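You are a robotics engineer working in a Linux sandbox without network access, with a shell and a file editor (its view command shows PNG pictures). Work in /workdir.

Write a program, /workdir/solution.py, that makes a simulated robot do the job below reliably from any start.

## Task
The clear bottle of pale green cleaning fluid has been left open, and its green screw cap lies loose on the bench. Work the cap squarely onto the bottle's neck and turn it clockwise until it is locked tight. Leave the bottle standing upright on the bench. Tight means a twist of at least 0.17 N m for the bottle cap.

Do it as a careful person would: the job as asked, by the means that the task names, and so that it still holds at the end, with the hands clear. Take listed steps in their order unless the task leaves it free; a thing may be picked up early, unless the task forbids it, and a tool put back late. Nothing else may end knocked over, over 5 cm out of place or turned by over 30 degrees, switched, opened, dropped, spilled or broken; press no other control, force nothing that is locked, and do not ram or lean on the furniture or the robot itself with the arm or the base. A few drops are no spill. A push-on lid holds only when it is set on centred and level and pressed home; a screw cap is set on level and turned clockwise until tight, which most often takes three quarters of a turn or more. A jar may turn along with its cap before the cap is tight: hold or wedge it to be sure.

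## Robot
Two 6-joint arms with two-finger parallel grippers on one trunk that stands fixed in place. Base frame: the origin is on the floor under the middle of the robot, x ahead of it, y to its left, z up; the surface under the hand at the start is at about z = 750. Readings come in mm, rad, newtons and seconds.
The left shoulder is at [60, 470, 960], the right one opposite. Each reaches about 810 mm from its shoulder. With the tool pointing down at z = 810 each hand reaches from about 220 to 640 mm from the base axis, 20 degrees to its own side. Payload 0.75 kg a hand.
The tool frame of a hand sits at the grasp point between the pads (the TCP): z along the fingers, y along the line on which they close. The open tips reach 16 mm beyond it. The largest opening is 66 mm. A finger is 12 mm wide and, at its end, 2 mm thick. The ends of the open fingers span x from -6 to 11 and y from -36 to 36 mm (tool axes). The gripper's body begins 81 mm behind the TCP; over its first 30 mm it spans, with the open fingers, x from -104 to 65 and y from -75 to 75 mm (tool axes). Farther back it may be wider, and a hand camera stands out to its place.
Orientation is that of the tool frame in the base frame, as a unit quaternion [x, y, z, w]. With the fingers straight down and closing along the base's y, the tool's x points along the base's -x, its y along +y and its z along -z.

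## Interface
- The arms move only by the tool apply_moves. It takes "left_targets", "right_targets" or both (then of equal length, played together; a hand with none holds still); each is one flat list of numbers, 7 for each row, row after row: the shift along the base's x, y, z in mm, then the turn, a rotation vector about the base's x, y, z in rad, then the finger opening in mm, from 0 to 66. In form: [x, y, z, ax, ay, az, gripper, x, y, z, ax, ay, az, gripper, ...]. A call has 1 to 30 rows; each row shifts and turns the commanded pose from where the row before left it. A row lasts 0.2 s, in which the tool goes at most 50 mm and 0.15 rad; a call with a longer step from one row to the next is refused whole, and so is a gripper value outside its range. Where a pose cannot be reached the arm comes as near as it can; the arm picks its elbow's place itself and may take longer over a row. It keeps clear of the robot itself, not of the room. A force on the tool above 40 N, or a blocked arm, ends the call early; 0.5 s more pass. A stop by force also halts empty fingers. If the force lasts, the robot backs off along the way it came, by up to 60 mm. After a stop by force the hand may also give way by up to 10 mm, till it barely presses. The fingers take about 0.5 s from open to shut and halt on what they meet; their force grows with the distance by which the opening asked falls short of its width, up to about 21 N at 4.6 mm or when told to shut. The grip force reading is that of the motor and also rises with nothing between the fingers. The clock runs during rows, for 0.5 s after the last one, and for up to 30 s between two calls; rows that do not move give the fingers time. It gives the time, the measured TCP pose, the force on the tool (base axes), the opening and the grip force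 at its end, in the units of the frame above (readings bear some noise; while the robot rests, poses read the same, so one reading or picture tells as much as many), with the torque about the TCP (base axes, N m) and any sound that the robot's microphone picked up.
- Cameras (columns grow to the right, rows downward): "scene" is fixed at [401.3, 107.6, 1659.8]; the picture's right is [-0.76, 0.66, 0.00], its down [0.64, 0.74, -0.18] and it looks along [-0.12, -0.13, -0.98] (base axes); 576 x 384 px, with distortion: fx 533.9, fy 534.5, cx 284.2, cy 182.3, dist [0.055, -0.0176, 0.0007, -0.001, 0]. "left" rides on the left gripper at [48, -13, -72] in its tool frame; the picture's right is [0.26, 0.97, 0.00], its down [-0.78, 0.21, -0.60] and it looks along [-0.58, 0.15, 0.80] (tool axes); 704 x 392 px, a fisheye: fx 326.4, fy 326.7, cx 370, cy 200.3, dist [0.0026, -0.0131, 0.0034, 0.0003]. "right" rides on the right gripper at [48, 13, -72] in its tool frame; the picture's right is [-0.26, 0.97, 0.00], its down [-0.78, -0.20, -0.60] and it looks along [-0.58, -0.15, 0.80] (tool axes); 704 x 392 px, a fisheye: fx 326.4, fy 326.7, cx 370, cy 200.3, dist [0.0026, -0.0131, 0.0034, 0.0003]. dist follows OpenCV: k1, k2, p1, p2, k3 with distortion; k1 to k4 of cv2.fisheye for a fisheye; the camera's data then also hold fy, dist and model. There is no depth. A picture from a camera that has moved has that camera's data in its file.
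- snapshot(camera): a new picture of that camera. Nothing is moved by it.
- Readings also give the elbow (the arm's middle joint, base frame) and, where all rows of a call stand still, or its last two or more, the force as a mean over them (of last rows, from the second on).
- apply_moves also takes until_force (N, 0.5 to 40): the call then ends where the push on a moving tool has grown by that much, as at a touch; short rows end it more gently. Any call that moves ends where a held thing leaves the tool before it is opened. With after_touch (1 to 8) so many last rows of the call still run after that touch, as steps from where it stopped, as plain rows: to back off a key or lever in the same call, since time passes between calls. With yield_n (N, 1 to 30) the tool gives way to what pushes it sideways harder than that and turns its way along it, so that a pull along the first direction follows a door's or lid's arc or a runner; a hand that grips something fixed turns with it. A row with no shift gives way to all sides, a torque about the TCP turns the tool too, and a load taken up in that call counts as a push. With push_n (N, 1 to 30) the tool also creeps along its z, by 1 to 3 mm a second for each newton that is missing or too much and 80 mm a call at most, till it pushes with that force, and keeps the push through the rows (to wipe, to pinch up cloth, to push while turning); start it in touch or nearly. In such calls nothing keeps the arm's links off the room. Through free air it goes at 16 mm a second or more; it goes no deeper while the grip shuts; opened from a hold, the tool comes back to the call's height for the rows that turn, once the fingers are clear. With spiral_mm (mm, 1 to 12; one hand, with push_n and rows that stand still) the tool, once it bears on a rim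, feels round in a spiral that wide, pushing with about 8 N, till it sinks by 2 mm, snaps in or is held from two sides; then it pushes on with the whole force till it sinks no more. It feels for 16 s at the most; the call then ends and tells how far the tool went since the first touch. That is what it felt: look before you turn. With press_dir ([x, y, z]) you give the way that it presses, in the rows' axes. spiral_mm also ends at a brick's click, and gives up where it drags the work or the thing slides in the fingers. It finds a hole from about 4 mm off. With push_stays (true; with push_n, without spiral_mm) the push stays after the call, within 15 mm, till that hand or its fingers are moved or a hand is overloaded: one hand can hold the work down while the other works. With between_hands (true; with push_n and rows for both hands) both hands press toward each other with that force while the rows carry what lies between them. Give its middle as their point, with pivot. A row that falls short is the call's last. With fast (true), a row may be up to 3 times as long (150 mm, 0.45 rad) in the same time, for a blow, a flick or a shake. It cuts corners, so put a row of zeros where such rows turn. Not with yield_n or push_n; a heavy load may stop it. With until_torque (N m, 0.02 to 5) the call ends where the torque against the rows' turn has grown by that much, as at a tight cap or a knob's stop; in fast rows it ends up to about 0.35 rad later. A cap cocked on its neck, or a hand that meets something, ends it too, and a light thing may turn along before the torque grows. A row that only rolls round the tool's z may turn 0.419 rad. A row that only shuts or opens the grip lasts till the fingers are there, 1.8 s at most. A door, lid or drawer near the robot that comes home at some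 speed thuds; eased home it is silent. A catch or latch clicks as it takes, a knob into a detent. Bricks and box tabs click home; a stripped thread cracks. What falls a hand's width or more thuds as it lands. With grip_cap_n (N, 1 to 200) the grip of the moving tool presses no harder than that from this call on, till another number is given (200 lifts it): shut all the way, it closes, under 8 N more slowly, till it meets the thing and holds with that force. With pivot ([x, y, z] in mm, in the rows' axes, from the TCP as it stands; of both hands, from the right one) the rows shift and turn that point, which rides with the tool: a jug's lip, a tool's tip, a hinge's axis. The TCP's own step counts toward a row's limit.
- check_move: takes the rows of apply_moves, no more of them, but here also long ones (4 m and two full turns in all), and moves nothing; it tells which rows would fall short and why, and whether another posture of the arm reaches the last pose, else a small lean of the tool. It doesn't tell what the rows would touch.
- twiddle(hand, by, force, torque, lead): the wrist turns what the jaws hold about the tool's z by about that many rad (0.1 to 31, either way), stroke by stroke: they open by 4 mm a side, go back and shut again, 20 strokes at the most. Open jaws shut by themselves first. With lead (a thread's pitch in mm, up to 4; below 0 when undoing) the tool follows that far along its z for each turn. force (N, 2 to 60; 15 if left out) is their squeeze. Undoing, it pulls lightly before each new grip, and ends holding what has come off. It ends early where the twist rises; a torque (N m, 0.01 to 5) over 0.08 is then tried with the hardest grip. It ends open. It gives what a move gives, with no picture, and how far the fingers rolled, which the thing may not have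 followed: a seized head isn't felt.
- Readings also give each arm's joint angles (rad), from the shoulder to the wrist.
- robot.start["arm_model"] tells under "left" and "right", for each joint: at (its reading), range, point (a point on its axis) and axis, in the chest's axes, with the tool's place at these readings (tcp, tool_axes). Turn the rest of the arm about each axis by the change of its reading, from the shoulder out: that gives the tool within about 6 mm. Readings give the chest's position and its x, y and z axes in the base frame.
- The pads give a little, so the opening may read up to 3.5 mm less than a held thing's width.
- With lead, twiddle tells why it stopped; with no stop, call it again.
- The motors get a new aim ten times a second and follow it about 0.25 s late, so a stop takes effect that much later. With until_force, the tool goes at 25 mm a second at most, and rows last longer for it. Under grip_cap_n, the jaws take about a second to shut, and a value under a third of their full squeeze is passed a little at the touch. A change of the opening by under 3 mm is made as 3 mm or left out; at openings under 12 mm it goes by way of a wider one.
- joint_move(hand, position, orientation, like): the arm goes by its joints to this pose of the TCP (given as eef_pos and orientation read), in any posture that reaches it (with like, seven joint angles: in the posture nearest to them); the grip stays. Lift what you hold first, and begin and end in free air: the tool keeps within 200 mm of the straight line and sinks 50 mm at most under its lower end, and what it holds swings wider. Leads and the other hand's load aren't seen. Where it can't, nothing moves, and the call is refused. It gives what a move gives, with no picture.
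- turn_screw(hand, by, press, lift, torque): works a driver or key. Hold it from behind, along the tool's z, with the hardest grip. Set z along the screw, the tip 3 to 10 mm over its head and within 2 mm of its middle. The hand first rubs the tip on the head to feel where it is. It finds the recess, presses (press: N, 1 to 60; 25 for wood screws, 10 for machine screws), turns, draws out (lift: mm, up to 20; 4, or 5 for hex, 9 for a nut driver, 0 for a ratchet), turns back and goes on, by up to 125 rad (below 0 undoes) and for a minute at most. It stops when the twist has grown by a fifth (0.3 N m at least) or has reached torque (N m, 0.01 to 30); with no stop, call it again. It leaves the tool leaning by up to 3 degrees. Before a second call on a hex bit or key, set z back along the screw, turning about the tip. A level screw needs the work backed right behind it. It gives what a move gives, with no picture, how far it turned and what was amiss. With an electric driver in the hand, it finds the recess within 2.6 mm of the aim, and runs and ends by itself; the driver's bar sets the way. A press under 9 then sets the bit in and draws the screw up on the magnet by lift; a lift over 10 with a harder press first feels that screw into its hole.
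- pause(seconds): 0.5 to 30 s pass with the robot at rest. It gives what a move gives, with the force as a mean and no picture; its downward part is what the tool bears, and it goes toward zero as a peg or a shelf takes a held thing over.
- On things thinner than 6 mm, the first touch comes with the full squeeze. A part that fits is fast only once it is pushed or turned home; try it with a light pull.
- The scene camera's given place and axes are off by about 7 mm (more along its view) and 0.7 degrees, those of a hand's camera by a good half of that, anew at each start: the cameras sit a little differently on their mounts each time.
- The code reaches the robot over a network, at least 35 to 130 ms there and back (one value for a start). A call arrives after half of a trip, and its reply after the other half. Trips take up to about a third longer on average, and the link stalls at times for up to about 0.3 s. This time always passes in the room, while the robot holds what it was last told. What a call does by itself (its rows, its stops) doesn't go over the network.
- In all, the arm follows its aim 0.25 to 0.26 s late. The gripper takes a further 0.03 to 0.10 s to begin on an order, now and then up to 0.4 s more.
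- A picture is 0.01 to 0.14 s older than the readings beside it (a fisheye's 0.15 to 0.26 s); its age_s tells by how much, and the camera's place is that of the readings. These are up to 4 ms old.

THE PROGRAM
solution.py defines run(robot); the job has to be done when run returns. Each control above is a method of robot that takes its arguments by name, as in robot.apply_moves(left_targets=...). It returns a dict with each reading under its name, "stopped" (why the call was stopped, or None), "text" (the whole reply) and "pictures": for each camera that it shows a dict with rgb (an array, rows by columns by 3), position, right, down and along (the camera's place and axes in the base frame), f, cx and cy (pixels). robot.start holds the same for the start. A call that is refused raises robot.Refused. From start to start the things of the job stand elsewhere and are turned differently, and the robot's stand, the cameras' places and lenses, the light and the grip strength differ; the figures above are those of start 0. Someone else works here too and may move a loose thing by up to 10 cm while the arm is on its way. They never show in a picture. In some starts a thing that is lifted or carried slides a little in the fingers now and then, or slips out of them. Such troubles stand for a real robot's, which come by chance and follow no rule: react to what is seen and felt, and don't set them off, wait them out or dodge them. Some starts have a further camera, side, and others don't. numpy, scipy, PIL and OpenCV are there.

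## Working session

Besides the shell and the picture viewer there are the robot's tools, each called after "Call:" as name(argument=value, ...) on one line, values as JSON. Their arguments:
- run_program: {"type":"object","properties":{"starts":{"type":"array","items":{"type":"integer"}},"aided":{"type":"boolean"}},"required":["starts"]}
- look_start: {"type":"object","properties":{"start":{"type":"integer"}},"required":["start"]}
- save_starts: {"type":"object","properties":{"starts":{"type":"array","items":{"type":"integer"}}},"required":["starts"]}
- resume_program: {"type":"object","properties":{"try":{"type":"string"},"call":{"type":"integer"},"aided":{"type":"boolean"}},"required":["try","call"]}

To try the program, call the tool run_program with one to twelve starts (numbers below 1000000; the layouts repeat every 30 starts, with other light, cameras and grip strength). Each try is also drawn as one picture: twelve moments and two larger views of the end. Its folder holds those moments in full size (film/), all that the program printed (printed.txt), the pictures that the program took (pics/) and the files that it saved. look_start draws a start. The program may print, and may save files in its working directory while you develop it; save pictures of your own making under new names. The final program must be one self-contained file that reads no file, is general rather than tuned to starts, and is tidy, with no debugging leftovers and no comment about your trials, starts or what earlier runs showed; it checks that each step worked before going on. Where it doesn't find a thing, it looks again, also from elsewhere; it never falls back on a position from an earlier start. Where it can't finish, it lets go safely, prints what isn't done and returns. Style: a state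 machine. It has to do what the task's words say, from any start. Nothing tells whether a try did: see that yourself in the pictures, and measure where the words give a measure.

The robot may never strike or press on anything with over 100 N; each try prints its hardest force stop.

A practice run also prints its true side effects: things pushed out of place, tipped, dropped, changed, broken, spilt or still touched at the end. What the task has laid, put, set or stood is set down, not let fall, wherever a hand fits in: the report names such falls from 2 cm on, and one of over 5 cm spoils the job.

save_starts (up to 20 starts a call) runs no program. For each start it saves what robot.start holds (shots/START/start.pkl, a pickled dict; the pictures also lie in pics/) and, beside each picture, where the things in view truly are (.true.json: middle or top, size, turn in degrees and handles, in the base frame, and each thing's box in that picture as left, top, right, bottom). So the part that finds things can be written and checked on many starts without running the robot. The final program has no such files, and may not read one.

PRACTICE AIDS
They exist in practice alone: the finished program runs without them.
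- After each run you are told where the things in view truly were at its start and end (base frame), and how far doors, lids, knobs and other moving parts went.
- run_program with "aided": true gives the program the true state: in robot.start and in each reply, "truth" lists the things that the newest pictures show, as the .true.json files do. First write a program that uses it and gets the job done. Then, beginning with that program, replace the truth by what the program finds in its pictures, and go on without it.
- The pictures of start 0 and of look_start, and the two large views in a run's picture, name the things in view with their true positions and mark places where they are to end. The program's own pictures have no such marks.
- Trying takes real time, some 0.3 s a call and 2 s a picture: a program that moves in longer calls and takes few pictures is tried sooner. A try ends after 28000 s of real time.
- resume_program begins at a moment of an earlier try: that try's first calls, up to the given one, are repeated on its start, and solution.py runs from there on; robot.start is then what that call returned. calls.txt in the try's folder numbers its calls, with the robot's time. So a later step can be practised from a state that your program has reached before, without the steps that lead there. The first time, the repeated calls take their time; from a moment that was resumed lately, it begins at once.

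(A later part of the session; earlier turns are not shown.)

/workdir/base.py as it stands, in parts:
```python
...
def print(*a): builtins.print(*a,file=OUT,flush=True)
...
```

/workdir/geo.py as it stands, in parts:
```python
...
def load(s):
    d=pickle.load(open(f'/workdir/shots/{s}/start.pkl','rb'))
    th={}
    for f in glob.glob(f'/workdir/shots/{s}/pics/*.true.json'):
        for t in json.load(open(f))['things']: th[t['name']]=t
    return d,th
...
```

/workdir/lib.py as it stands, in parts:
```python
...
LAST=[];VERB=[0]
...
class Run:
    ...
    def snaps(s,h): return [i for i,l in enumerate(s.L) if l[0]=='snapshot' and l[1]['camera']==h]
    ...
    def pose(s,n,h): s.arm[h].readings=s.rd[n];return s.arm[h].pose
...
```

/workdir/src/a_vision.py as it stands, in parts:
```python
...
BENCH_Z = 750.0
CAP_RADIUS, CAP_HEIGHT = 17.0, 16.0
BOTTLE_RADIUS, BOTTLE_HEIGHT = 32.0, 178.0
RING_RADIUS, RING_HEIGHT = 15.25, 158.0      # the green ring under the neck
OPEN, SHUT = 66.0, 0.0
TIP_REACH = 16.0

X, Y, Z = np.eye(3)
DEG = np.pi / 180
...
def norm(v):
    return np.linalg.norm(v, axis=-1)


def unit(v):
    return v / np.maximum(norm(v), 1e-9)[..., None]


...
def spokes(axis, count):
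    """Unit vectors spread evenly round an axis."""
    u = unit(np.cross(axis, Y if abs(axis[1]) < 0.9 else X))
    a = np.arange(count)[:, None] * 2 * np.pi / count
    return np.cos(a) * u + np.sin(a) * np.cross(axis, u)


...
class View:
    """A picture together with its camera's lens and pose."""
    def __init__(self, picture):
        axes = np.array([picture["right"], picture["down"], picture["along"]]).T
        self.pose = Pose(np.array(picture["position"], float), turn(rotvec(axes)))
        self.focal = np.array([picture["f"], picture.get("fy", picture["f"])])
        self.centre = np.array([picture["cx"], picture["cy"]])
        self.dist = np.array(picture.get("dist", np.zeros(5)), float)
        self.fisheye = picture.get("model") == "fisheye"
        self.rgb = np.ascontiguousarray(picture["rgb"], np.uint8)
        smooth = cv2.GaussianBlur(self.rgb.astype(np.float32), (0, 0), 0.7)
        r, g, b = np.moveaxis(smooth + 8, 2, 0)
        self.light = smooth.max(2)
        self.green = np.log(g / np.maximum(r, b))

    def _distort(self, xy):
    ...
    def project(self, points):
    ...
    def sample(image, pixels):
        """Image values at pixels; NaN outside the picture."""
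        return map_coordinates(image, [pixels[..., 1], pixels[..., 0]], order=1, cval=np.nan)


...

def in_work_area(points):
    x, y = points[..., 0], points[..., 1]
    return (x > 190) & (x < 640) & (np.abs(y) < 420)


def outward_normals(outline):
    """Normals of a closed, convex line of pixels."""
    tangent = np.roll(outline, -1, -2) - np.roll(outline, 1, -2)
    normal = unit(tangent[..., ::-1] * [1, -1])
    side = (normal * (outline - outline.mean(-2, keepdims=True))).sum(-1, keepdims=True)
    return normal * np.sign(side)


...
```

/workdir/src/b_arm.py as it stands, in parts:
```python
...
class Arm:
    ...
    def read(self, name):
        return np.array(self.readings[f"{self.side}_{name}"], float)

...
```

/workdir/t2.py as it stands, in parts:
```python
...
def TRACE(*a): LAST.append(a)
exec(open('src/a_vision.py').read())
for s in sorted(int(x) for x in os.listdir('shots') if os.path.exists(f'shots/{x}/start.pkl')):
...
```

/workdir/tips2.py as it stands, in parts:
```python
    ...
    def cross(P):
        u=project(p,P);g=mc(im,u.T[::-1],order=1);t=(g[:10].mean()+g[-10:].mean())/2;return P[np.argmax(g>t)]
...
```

View /workdir/pics/v.png

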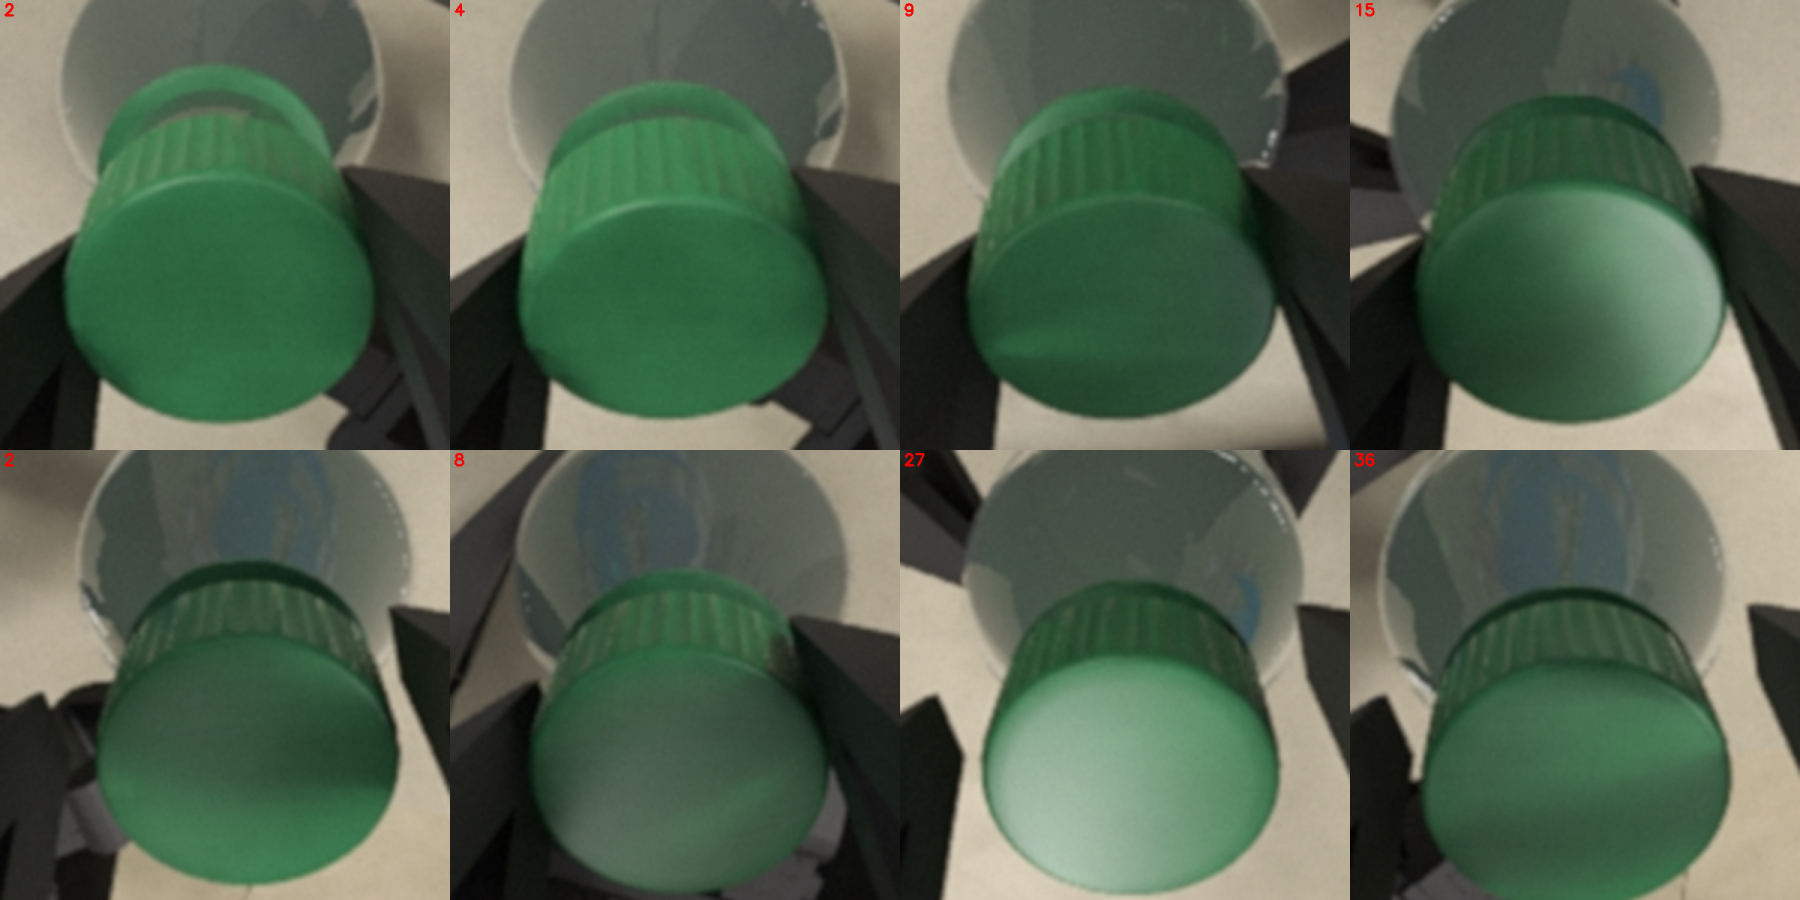

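```bash
cd /workdir && cp src/a_vision.py src/old_a_vision.py && python3 - <<'E'
s=open('src/a_vision.py').read()
i=s.index('def outward_normals')
s=s[:i]+'''def silhouette(view, part, centre, axis, count):
    """Pixels along the outline of a part (or of many, for many centres) and their outward normals."""
    out = spokes(axis, count)
    centre = centre[..., None, :]
    sight = centre + part.radius * out - view.pose.p
    end = np.where(((sight * out).sum(-1) < 0) == (sight @ axis < 0), -0.5, 0.5)
    hub = centre + end[..., None] * part.height * axis
    pixels = view.project(hub + part.radius * out)
    along = view.project(hub + part.radius * out + 0.1 * np.cross(axis, out)) - pixels
    normal = unit(along[..., ::-1] * [1, -1])
    return pixels, normal * np.sign((normal * (pixels - view.project(hub))).sum(-1, keepdims=True))


def likeness(view, part, centres, axis):
    """How much of a green outline shows where the part would have it, for each of the centres."""
    pixels, normal = silhouette(view, part, centres, axis, 24)
    step = normal * np.maximum(1.5 * view.scale(centres), 1.0)[:, None, None]
    rim, outside = view.sample(view.green, pixels - step), view.sample(view.green, pixels + 1.7 * step)
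    score = np.nan_to_num(np.clip((rim - outside) / 0.15, -0.3, 1)).mean(1)
    inner = 0.4 * pixels + 0.6 * view.project(centres)[:, None]
    filled = (view.sample(view.chroma, inner) > 0.7 * np.maximum(view.sample(view.chroma, pixels - step), 8)).mean(1)
    return score * np.minimum(2 * (filled if part.solid else 1 - filled), 1)


def green_edges(view, pixels, normal, reach):
    """Where green ends along each normal, within reach of its pixel; NaN if it doesn't."""
    steps = np.arange(-reach - 2, reach + 2.1, 0.5)
    lines = pixels[:, None] + steps[:, None] * normal[:, None]
    colour = np.stack([view.sample(channel, lines) for channel in view.channels], -1)
    green = view.sample(view.green, lines)
    ending = np.clip((green[:, :-8] - green[:, 8:] - np.maximum(green[:, 8:] - 0.1, 0)) / 0.1, 0, 1)
    strength = np.nan_to_num(norm(colour[:, 5:-3] - colour[:, 3:-5]) * ending)
    peak = steps[4 + strength.argmax(1)]
    weight = strength ** 2 * (np.abs(steps[4:-4] - peak[:, None]) < 1.6) + 1e-9
    offset = np.where(strength.max(1) > 6, weight @ steps[4:-4] / weight.sum(1), np.nan)
    return pixels + offset[:, None] * normal


def fit_part(views, part, centre, axis, leeway, reach=4.0):
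    """Fit the part's outline to its edges in the views.

    Each row of leeway is one likely error of the guess: a shift, then a change of the axis."""
    guess, x = np.append(centre, axis), np.zeros(len(leeway))

    def outlines(x):
        place = guess + x @ leeway
        return [silhouette(view, part, place[:3], unit(place[3:]), 72) for view in views]

    def misses(x, edges):
        off = [((edge - pixels) * normal).sum(1) / max(0.15 * view.scale(centre), 0.35)
               for view, edge, (pixels, normal) in zip(views, edges, outlines(x))]
        return np.concatenate(off)

    def cost(x, edges):
        off = np.nan_to_num(misses(x, edges))
        return np.append(0.5 * np.sign(off) * np.sqrt(np.log1p(off ** 2)), x)

    for width in (reach, 2.5, 1.5):
        edges = [green_edges(view, *line, max(width * view.scale(centre), 2.0)) for view, line in zip(views, outlines(x))]
        x = least_squares(cost, x, args=(edges,), max_nfev=30).x
    place = guess + x @ leeway
    return Sighting(place[:3], unit(place[3:]), float((np.abs(misses(x, edges)) < 2.5).mean()))


def leeway(shifts, tilts=()):
    return np.array([(*shift, 0, 0, 0) for shift in shifts] + [(0, 0, 0, *tilt) for tilt in tilts])


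def best_centre(view, part, centres, axis):
    scores = np.concatenate([likeness(view, part, some, axis) for some in np.array_split(centres, len(centres) // 3000 + 1)])
    return centres[np.argmax(scores)], scores.max()


def find_upright(view, part):
    """Look all over the work area for the cap on the bench or the ring of the standing bottle."""
    near_green = cv2.dilate((view.green > 0.12).astype(np.uint8), np.ones((3, 3) if part.solid else (61, 61)))
    centres = np.stack(np.meshgrid(np.arange(190, 660, 2.0), np.arange(-420, 420, 2.0), BENCH_Z + part.level), -1).reshape(-1, 3)
    centres = centres[view.sample(near_green.astype(float), view.project(centres)) > 0]
    if not len(centres):
        return None
    centre, score = best_centre(view, part, centres, Z)
    seen = fit_part([view], part, centre, Z, leeway(np.diag([30, 30, 4.0 if view.fisheye else 0.5])))
    TRACE("found", "cap" if part.solid else "ring", seen.centre, score, seen.share)
    return seen.centre if score > 0.4 and seen.share > 0.45 else None
'''
s=s.replace('''CAP_RADIUS, CAP_HEIGHT = 17.0, 16.0
BOTTLE_RADIUS, BOTTLE_HEIGHT = 32.0, 178.0
RING_RADIUS, RING_HEIGHT = 15.25, 158.0      # the green ring under the neck
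''','''BOTTLE_RADIUS, BOTTLE_HEIGHT = 32.0, 178.0
Part = namedtuple("Part", "radius height level solid")
CAP = Part(16.8, 15.5, 8.0, True)
RING = Part(16.5, 4.0, 157.5, False)
Sighting = namedtuple("Sighting", "centre axis share")
''')
s=s.replace('''        r, g, b = np.moveaxis(smooth + 8, 2, 0)
        self.light = smooth.max(2)
        self.green = np.log(g / np.maximum(r, b))
''','''        r, g, b = self.channels = np.moveaxis(smooth + 8, 2, 0)
        self.light = smooth.max(2)
        self.green = np.log(g / np.maximum(r, b))
        self.chroma = g - np.maximum(r, b)

    def scale(self, points):
        """Pixels to the mm at these points."""
        return self.focal[0] / norm(points - self.pose.p)
''')
s=s[:s.index('def in_work_area')]+s[s.index('def silhouette'):]
open('src/a_vision.py','w').write(s)
E
cat t2.py geo.py | head -60
```

```text
import pickle,sys,time,os
from geo import load
LAST=[]
def TRACE(*a): LAST.append(a)
exec(open('src/a_vision.py').read())
for s in sorted(int(x) for x in os.listdir('shots') if os.path.exists(f'shots/{x}/start.pkl')):
    d,th=load(s);v=View(d['pictures']['scene']);t=time.time();LAST.clear()
    c=find_cap(v,750);r=find_ring(v)
    print(s,c and (c.centre-th['bottle cap']['centre']).round(),r if r is None else (r-th['cleaning fluid bottle']['centre']).round(),[np.round(a[2:],2).tolist() for a in LAST],round(time.time()-t,1))
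import numpy as np, cv2, pickle, json, glob
def load(s):
    d=pickle.load(open(f'/workdir/shots/{s}/start.pkl','rb'))
    th={}
    for f in glob.glob(f'/workdir/shots/{s}/pics/*.true.json'):
        for t in json.load(open(f))['things']: th[t['name']]=t
    return d,th
def project(p,P):
    P=np.atleast_2d(np.asarray(P,float))-np.asarray(p['position'])
    X=P@np.asarray(p['right']);Y=P@np.asarray(p['down']);Z=P@np.asarray(p['along'])
    k=np.asarray(p['dist'])
    if p['model']=='fisheye':
        r=np.hypot(X,Y)+1e-12;t=np.arctan2(r,Z)
        td=t*(1+k[0]*t**2+k[1]*t**4+k[2]*t**6+k[3]*t**8)
        x=X/r*td;y=Y/r*td
    else:
        a=X/Z;b=Y/Z;r2=a*a+b*b
        g=1+k[0]*r2+k[1]*r2**2+k[4]*r2**3
        x=a*g+2*k[2]*a*b+k[3]*(r2+2*a*a);y=b*g+k[2]*(r2+2*b*b)+2*k[3]*a*b
    return np.stack([p['f']*x+p['cx'],p['fy']*y+p['cy']],1)
def rays(p,uv):
    uv=np.atleast_2d(np.asarray(uv,float))
    x=(uv[:,0]-p['cx'])/p['f'];y=(uv[:,1]-p['cy'])/p['fy'];k=np.asarray(p['dist'])
    if p['model']=='fisheye':
        td=np.hypot(x,y)+1e-12;t=td.copy()
        for _ in range(8): t=td/(1+k[0]*t**2+k[1]*t**4+k[2]*t**6+k[3]*t**8)
        v=np.stack([x/td*np.sin(t),y/td*np.sin(t),np.cos(t)],1)
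    else:
        a,b=x.copy(),y.copy()
        for _ in range(8):
            r2=a*a+b*b;g=1+k[0]*r2+k[1]*r2**2+k[4]*r2**3
            a,b=(x-2*k[2]*a*b-k[3]*(r2+2*a*a))/g,(y-k[2]*(r2+2*b*b)-2*k[3]*a*b)/g
        v=np.stack([a,b,a*0+1],1)
    v=v@np.array([p['right'],p['down'],p['along']])
    return v/np.linalg.norm(v,axis=1,keepdims=True)
def green(rgb,s=0.8):
    f=cv2.GaussianBlur(rgb.astype(np.float32),(0,0),s)+8
    l=np.log(f);return np.minimum(l[...,1]-l[...,0],l[...,1]-l[...,2])
```

```bash
cd /workdir && cat >> lib.py <<'E'
def draw(items,f='pics/v.png',size=400,cols=4):
    ims=[]
    for v,part,c,ax in items:
        px,nm=silhouette(v,part,c,ax,72);m=v.project(c);r=v.scale(c)*26;k=size/(2*r)
        M=np.array([[k,0,size/2-k*m[0]],[0,k,size/2-k*m[1]]]);im=cv2.warpAffine(v.rgb[:,:,::-1],M,(size,size),flags=cv2.INTER_CUBIC)
        e=green_edges(v,px,nm,max(1.5*v.scale(c),2))
        for P,col in((px,(255,0,255)),(e,(0,255,255))):
            for p in P:
                if np.isfinite(p).all(): cv2.circle(im,tuple(int(round(x*8)) for x in M@[*p,1]),10,col,-1,cv2.LINE_AA,3)
        ims.append(im)
    while len(ims)%cols: ims.append(ims[0]*0)
    cv2.imwrite(f,np.vstack([np.hstack(ims[i:i+cols]) for i in range(0,len(ims),cols)]))
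E
cat > t4.py <<'E'
from lib import *
VERB[0]=1
r=Run('005_start10');r6=Run('006_start10',errors='005_start10')
print(r.snaps('right'),r.snaps('left'),r6.snaps('left'))
def dims(views,part,c):
    x=np.r_[c,part.radius,part.height]
    for w in(4,2,1.5,1.5):
        ol=lambda x:[silhouette(v,Part(x[3],x[4],0,0),x[:3],Z,72) for v in views]
        E=[green_edges(v,*l,max(w*v.scale(c),2)) for v,l in zip(views,ol(x))]
        f=lambda x:np.nan_to_num(np.concatenate([((e-p)*n).sum(1) for e,(p,n) in zip(E,ol(x))]))
        o=least_squares(f,x,loss='cauchy',f_scale=.4);x=o.x
    print(x,np.median(np.abs(o.fun)));return [(v,Part(x[3],x[4],0,0),x[:3],Z) for v in views]
V=[r.view(n) for n in r.snaps('right')[:11]]
for v in V: t=time.time();c=find_upright(v,CAP);find_upright(v,RING);print(round(time.time()-t,2))
a=dims([V[0],V[3]]+V[6:],CAP,np.array([423,-100,758.]))
W=[r.view(n) for n in r.snaps('left')]+[r6.view(n) for n in r6.snaps('left')[:4]]
for v in W: c=find_upright(v,RING)
b=dims([W[0],W[3]]+W[6:8]+W[9:11],RING,np.array([434,100,907.]))
draw(a+b)
E
python3 t4.py
```

```text
[2, 4, 6, 8, 10, 12, 14, 31, 35, 40, 47, 49, 54] [17, 19, 21, 23, 25, 27, 29, 59] [1, 3, 5, 7, 9, 11, 15, 18, 20, 22, 30]
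found cap [ 421.52 -101.93  755.28] 0.66 0.62
found ring [ 580.42 -331.1   908.61] 0.57 0.22
0.43
found cap [ 421.42 -102.35  754.41] 1.0 0.99
found ring [ 638.08 -280.7   906.3 ] 0.58 0.38
0.28
found cap [423.36 -99.56 751.08] 1.0 1.0
found ring [ 581.12 -369.29  906.93] 0.59 0.36
0.44
found cap [ 421.85 -100.63  752.17] 1.0 1.0
found ring [ 622.21 -368.17  908.78] 0.64 0.31
0.29
found cap [ 423.71 -101.85  751.93] 0.79 0.78
found ring [ 581.53 -215.5   905.93] 0.63 0.49
0.47
found cap [ 421.72 -102.32  753.83] 1.0 0.92
found ring [ 620.94 -213.61  904.53] 0.53 0.31
0.38
found cap [ 422.8  -101.67  752.11] 1.0 1.0
found ring [438.61  99.03 909.03] 0.76 0.58
0.5
found cap [ 421.98 -101.71  754.48] 1.0 0.97
found ring [ 380.96 -109.48  909.62] 0.04 0.08
0.24
found cap [ 421.4  -102.55  755.1 ] 1.0 0.94
0.12
found cap [ 421.92 -102.5   754.84] 1.0 1.0
0.1
found cap [ 422.09 -102.57  754.74] 0.94 0.99
0.1
[ 421.59 -102.19  755.79   16.65   15.13] 0.34242153159115035
found ring [435.54 100.15 904.56] 0.99 0.61
found ring [435.6  101.94 904.72] 0.67 0.43
found ring [439.75  97.77 901.88] 1.0 0.82
found ring [435.62  98.92 902.99] 1.0 0.74
found ring [439.9  101.67 903.4 ] 0.5 0.43
found ring [459.46  88.69 907.19] 0.39 0.24
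found ring [436.04  97.89 902.48] 0.99 0.74
found ring [438.76  96.03 912.79] 0.7 0.71
found ring [438.54  95.89 912.49] 0.74 0.71
found ring [436.86  97.75 911.64] 0.67 0.82
found ring [435.44  98.75 910.7 ] 0.62 0.68
found ring [529.6   89.93 906.34] 0.31 0.14
[433.07 100.61 907.49  16.84   1.21] 0.2514819158299606
```

View /workdir/pics/v.png

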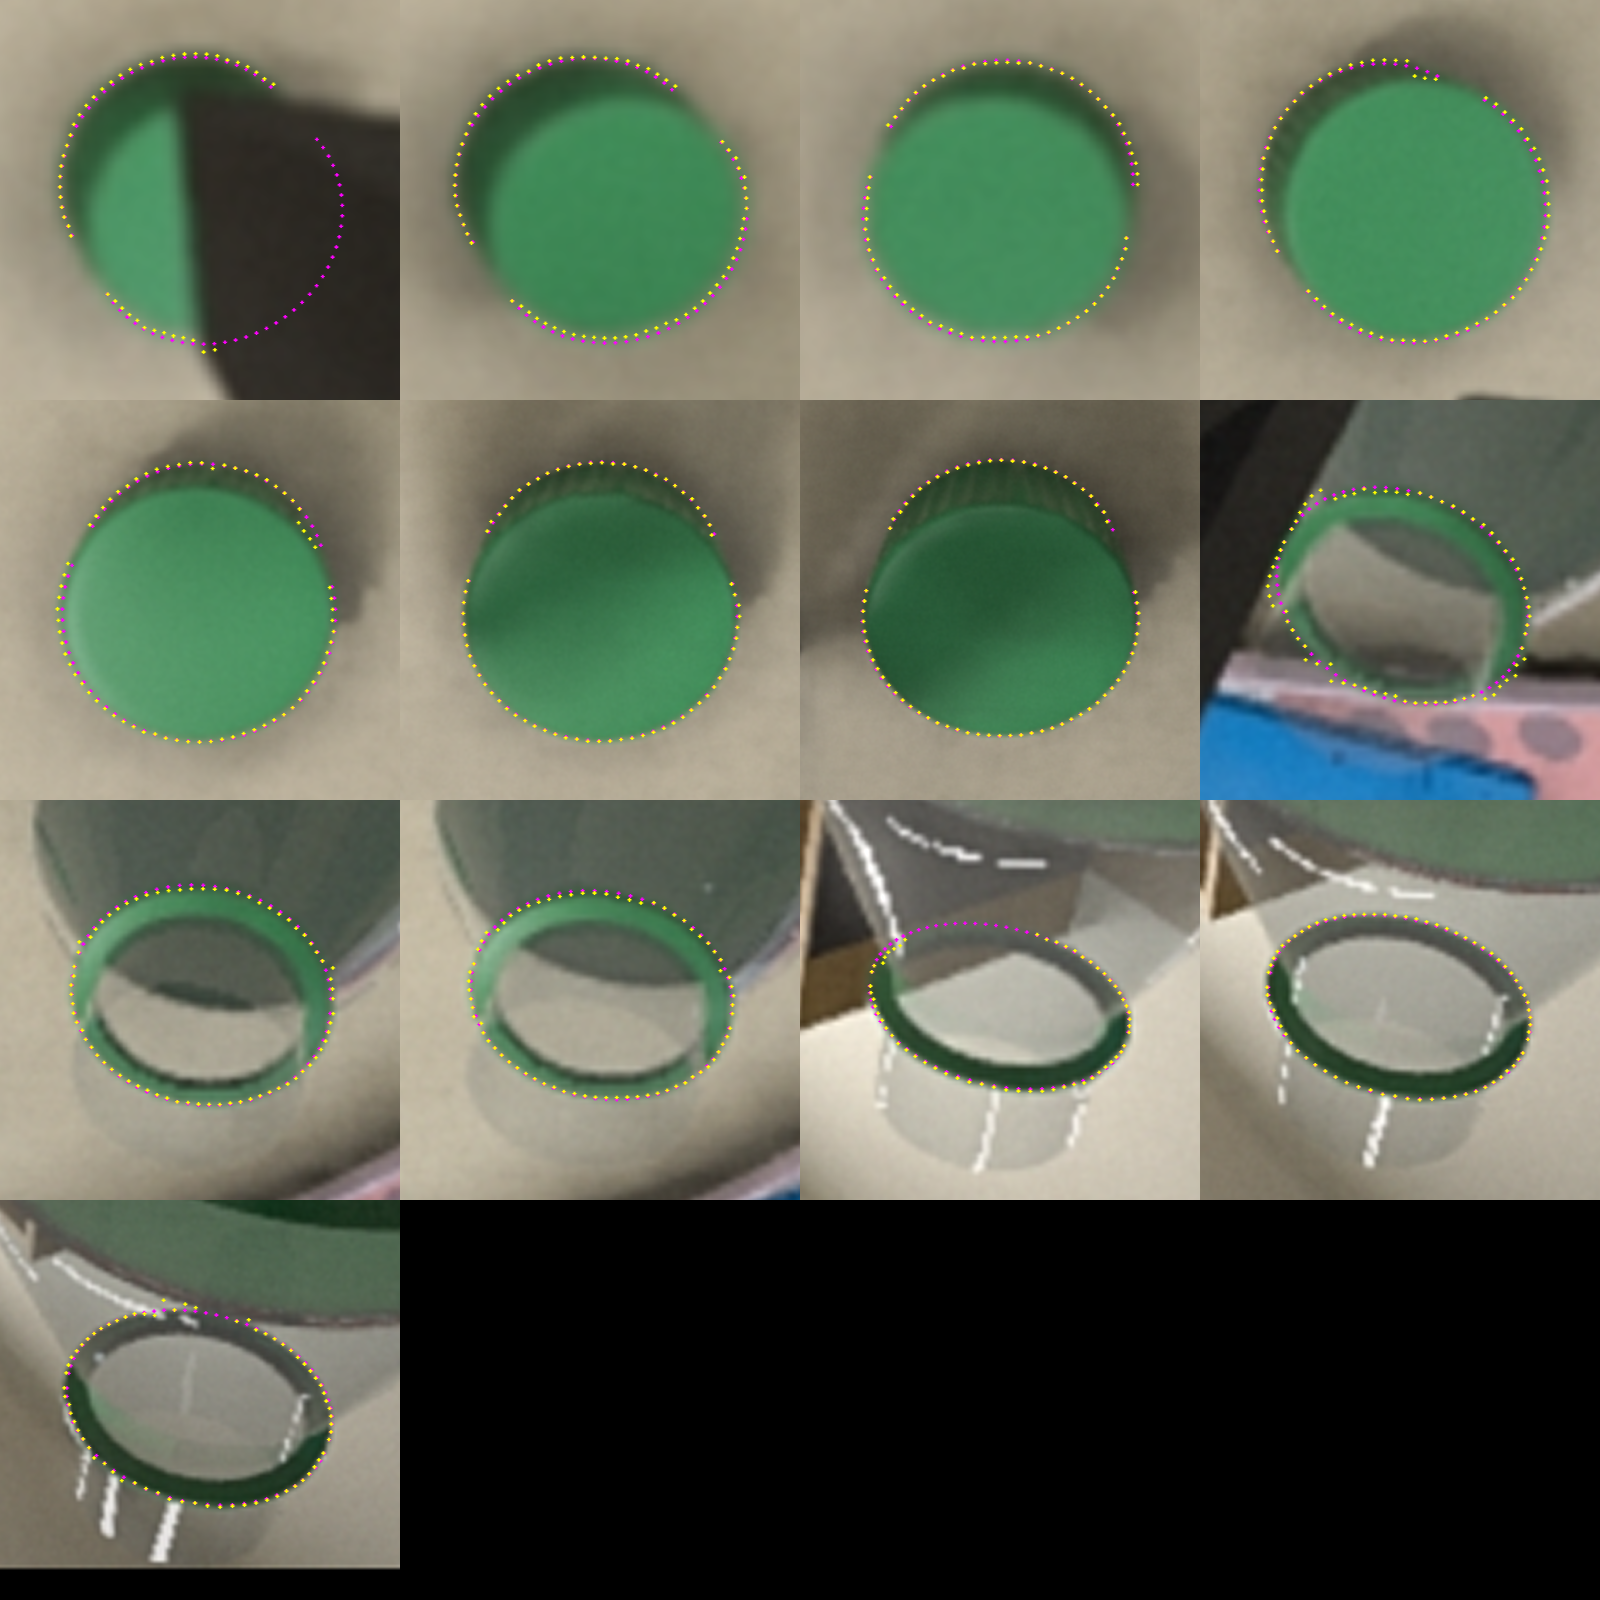

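```bash
cd /workdir && sed -i 's/CAP = Part(16.8, 15.5/CAP = Part(16.65, 15.2/; s/RING = Part(16.5, 4.0/RING = Part(16.85, 1.2/' src/a_vision.py && cat > t2.py <<'E'
import pickle,sys,time,os
from geo import load
from lib import *
for s in sorted(int(x) for x in os.listdir('shots') if os.path.exists(f'shots/{x}/start.pkl')):
    d,th=load(s);v=View(d['pictures']['scene']);t=time.time();LAST.clear()
    c=find_upright(v,CAP);r=find_upright(v,RING);tc,tb=np.array(th['bottle cap']['centre']),np.array(th['cleaning fluid bottle']['centre'])
    print(s,(LAST[0][2]-tc)[:2].round(),(LAST[1][2]-tb)[:2].round(),[np.round(a[3:],2).tolist() for a in LAST],round(time.time()-t,1),'dist',norm((tc-tb)[:2]).round(),'MISS' if c is None or r is None else '')
E
python3 t2.py
```

```text
0 [-9. -7.] [-7. -6.] [[1.0, 0.76], [0.99, 0.75]] 0.3 dist 151.0 
1 [-5. -6.] [-3. -4.] [[1.0, 0.83], [0.86, 0.71]] 0.4 dist 163.0 
2 [  1. -22.] [ -2. -18.] [[0.99, 0.96], [0.71, 1.0]] 0.4 dist 213.0 
3 [-13.  14.] [-15.  13.] [[1.0, 1.0], [0.93, 0.43]] 0.6 dist 172.0 MISS
4 [  2. -16.] [  2. -12.] [[1.0, 0.9], [1.0, 0.67]] 0.6 dist 161.0 
5 [ 9. -9.] [ 7. -7.] [[1.0, 0.99], [1.0, 0.93]] 0.3 dist 126.0 
6 [ 9. 10.] [7. 8.] [[1.0, 1.0], [0.99, 0.69]] 0.4 dist 142.0 
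7 [  5. -10.] [ 6. -5.] [[1.0, 0.94], [0.75, 0.76]] 0.4 dist 208.0 
8 [  6. -14.] [  3. -11.] [[1.0, 0.96], [0.83, 1.0]] 0.6 dist 132.0 
9 [-1. 17.] [-2. 15.] [[1.0, 0.93], [0.9, 0.97]] 0.4 dist 154.0 
10 [ 1. 10.] [3. 9.] [[1.0, 1.0], [0.96, 0.94]] 0.5 dist 201.0 
11 [-10.   6.] [-9.  4.] [[1.0, 0.89], [0.91, 0.88]] 0.3 dist 149.0 
12 [-14.  -2.] [-10.   2.] [[1.0, 0.88], [0.8, 0.99]] 0.5 dist 185.0 
14 [9. 2.] [5. 1.] [[1.0, 0.94], [1.0, 0.72]] 0.4 dist 170.0 
15 [-2.  1.] [-2. -0.] [[1.0, 1.0], [0.99, 0.75]] 0.4 dist 189.0 
16 [ 2. -5.] [ 4. -4.] [[1.0, 0.82], [0.94, 0.99]] 0.4 dist 185.0 
17 [ 6. 13.] [ 5. 12.] [[1.0, 0.81], [0.97, 0.75]] 0.4 dist 208.0 
18 [  4. -10.] [  6. -10.] [[1.0, 0.81], [0.48, 0.62]] 0.6 dist 141.0 
19 [3. 8.] [6. 5.] [[1.0, 0.97], [1.0, 0.6]] 0.3 dist 206.0 
20 [2. 3.] [1. 1.] [[1.0, 0.79], [0.85, 0.43]] 0.6 dist 141.0 MISS
21 [  9. -10.] [ 7. -7.] [[1.0, 0.97], [1.0, 1.0]] 0.4 dist 152.0 
22 [ 7. -9.] [  5. -10.] [[1.0, 0.97], [0.96, 0.64]] 0.3 dist 143.0 
23 [6. 5.] [7. 2.] [[1.0, 0.82], [0.92, 0.94]] 0.5 dist 206.0 
24 [8. 3.] [6. 2.] [[1.0, 0.86], [1.0, 0.74]] 0.4 dist 135.0 
25 [0. 1.] [-2.  2.] [[1.0, 1.0], [0.83, 0.83]] 0.6 dist 151.0 
26 [15. -0.] [11. -1.] [[1.0, 0.9], [1.0, 0.79]] 0.6 dist 156.0 
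27 [ 5. -3.] [ 3. -1.] [[1.0, 0.88], [0.99, 0.82]] 0.7 dist 209.0 
28 [-10.   6.] [-6.  5.] [[1.0, 0.82], [0.97, 0.76]] 0.4 dist 216.0 
29 [-4. -1.] [-3. -1.] [[1.0, 1.0], [0.47, 0.9]] 0.6 dist 196.0 
30 [ 7. 12.] [ 5. 11.] [[1.0, 0.94], [0.98, 0.53]] 0.5 dist 151.0 
31 [3. 1.] [-2. -2.] [[1.0, 0.93], [1.0, 0.38]] 0.4 dist 163.0 MISS
32 [-11.   8.] [-9.  5.] [[1.0, 0.99], [1.0, 0.62]] 0.4 dist 213.0 
33 [ 1. -4.] [ 2. -5.] [[1.0, 0.83], [0.89, 0.57]] 0.5 dist 172.0 
34 [-13. -16.] [-12. -12.] [[1.0, 0.75], [0.88, 0.76]] 0.4 dist 161.0 
35 [-9.  6.] [-9.  4.] [[1.0, 0.99], [0.99, 0.89]] 0.3 dist 126.0 
36 [-2. -0.] [-1. -0.] [[1.0, 0.9], [0.97, 1.0]] 0.4 dist 142.0 
37 [ 6. -2.] [ 4. -2.] [[1.0, 0.81], [1.0, 0.74]] 0.4 dist 208.0 
38 [-7. -2.] [-7.  1.] [[1.0, 0.75], [0.86, 0.99]] 0.3 dist 132.0 
43 [ -6. -10.] [-6. -7.] [[1.0, 0.83], [0.78, 0.86]] 0.3 dist 169.0 
```

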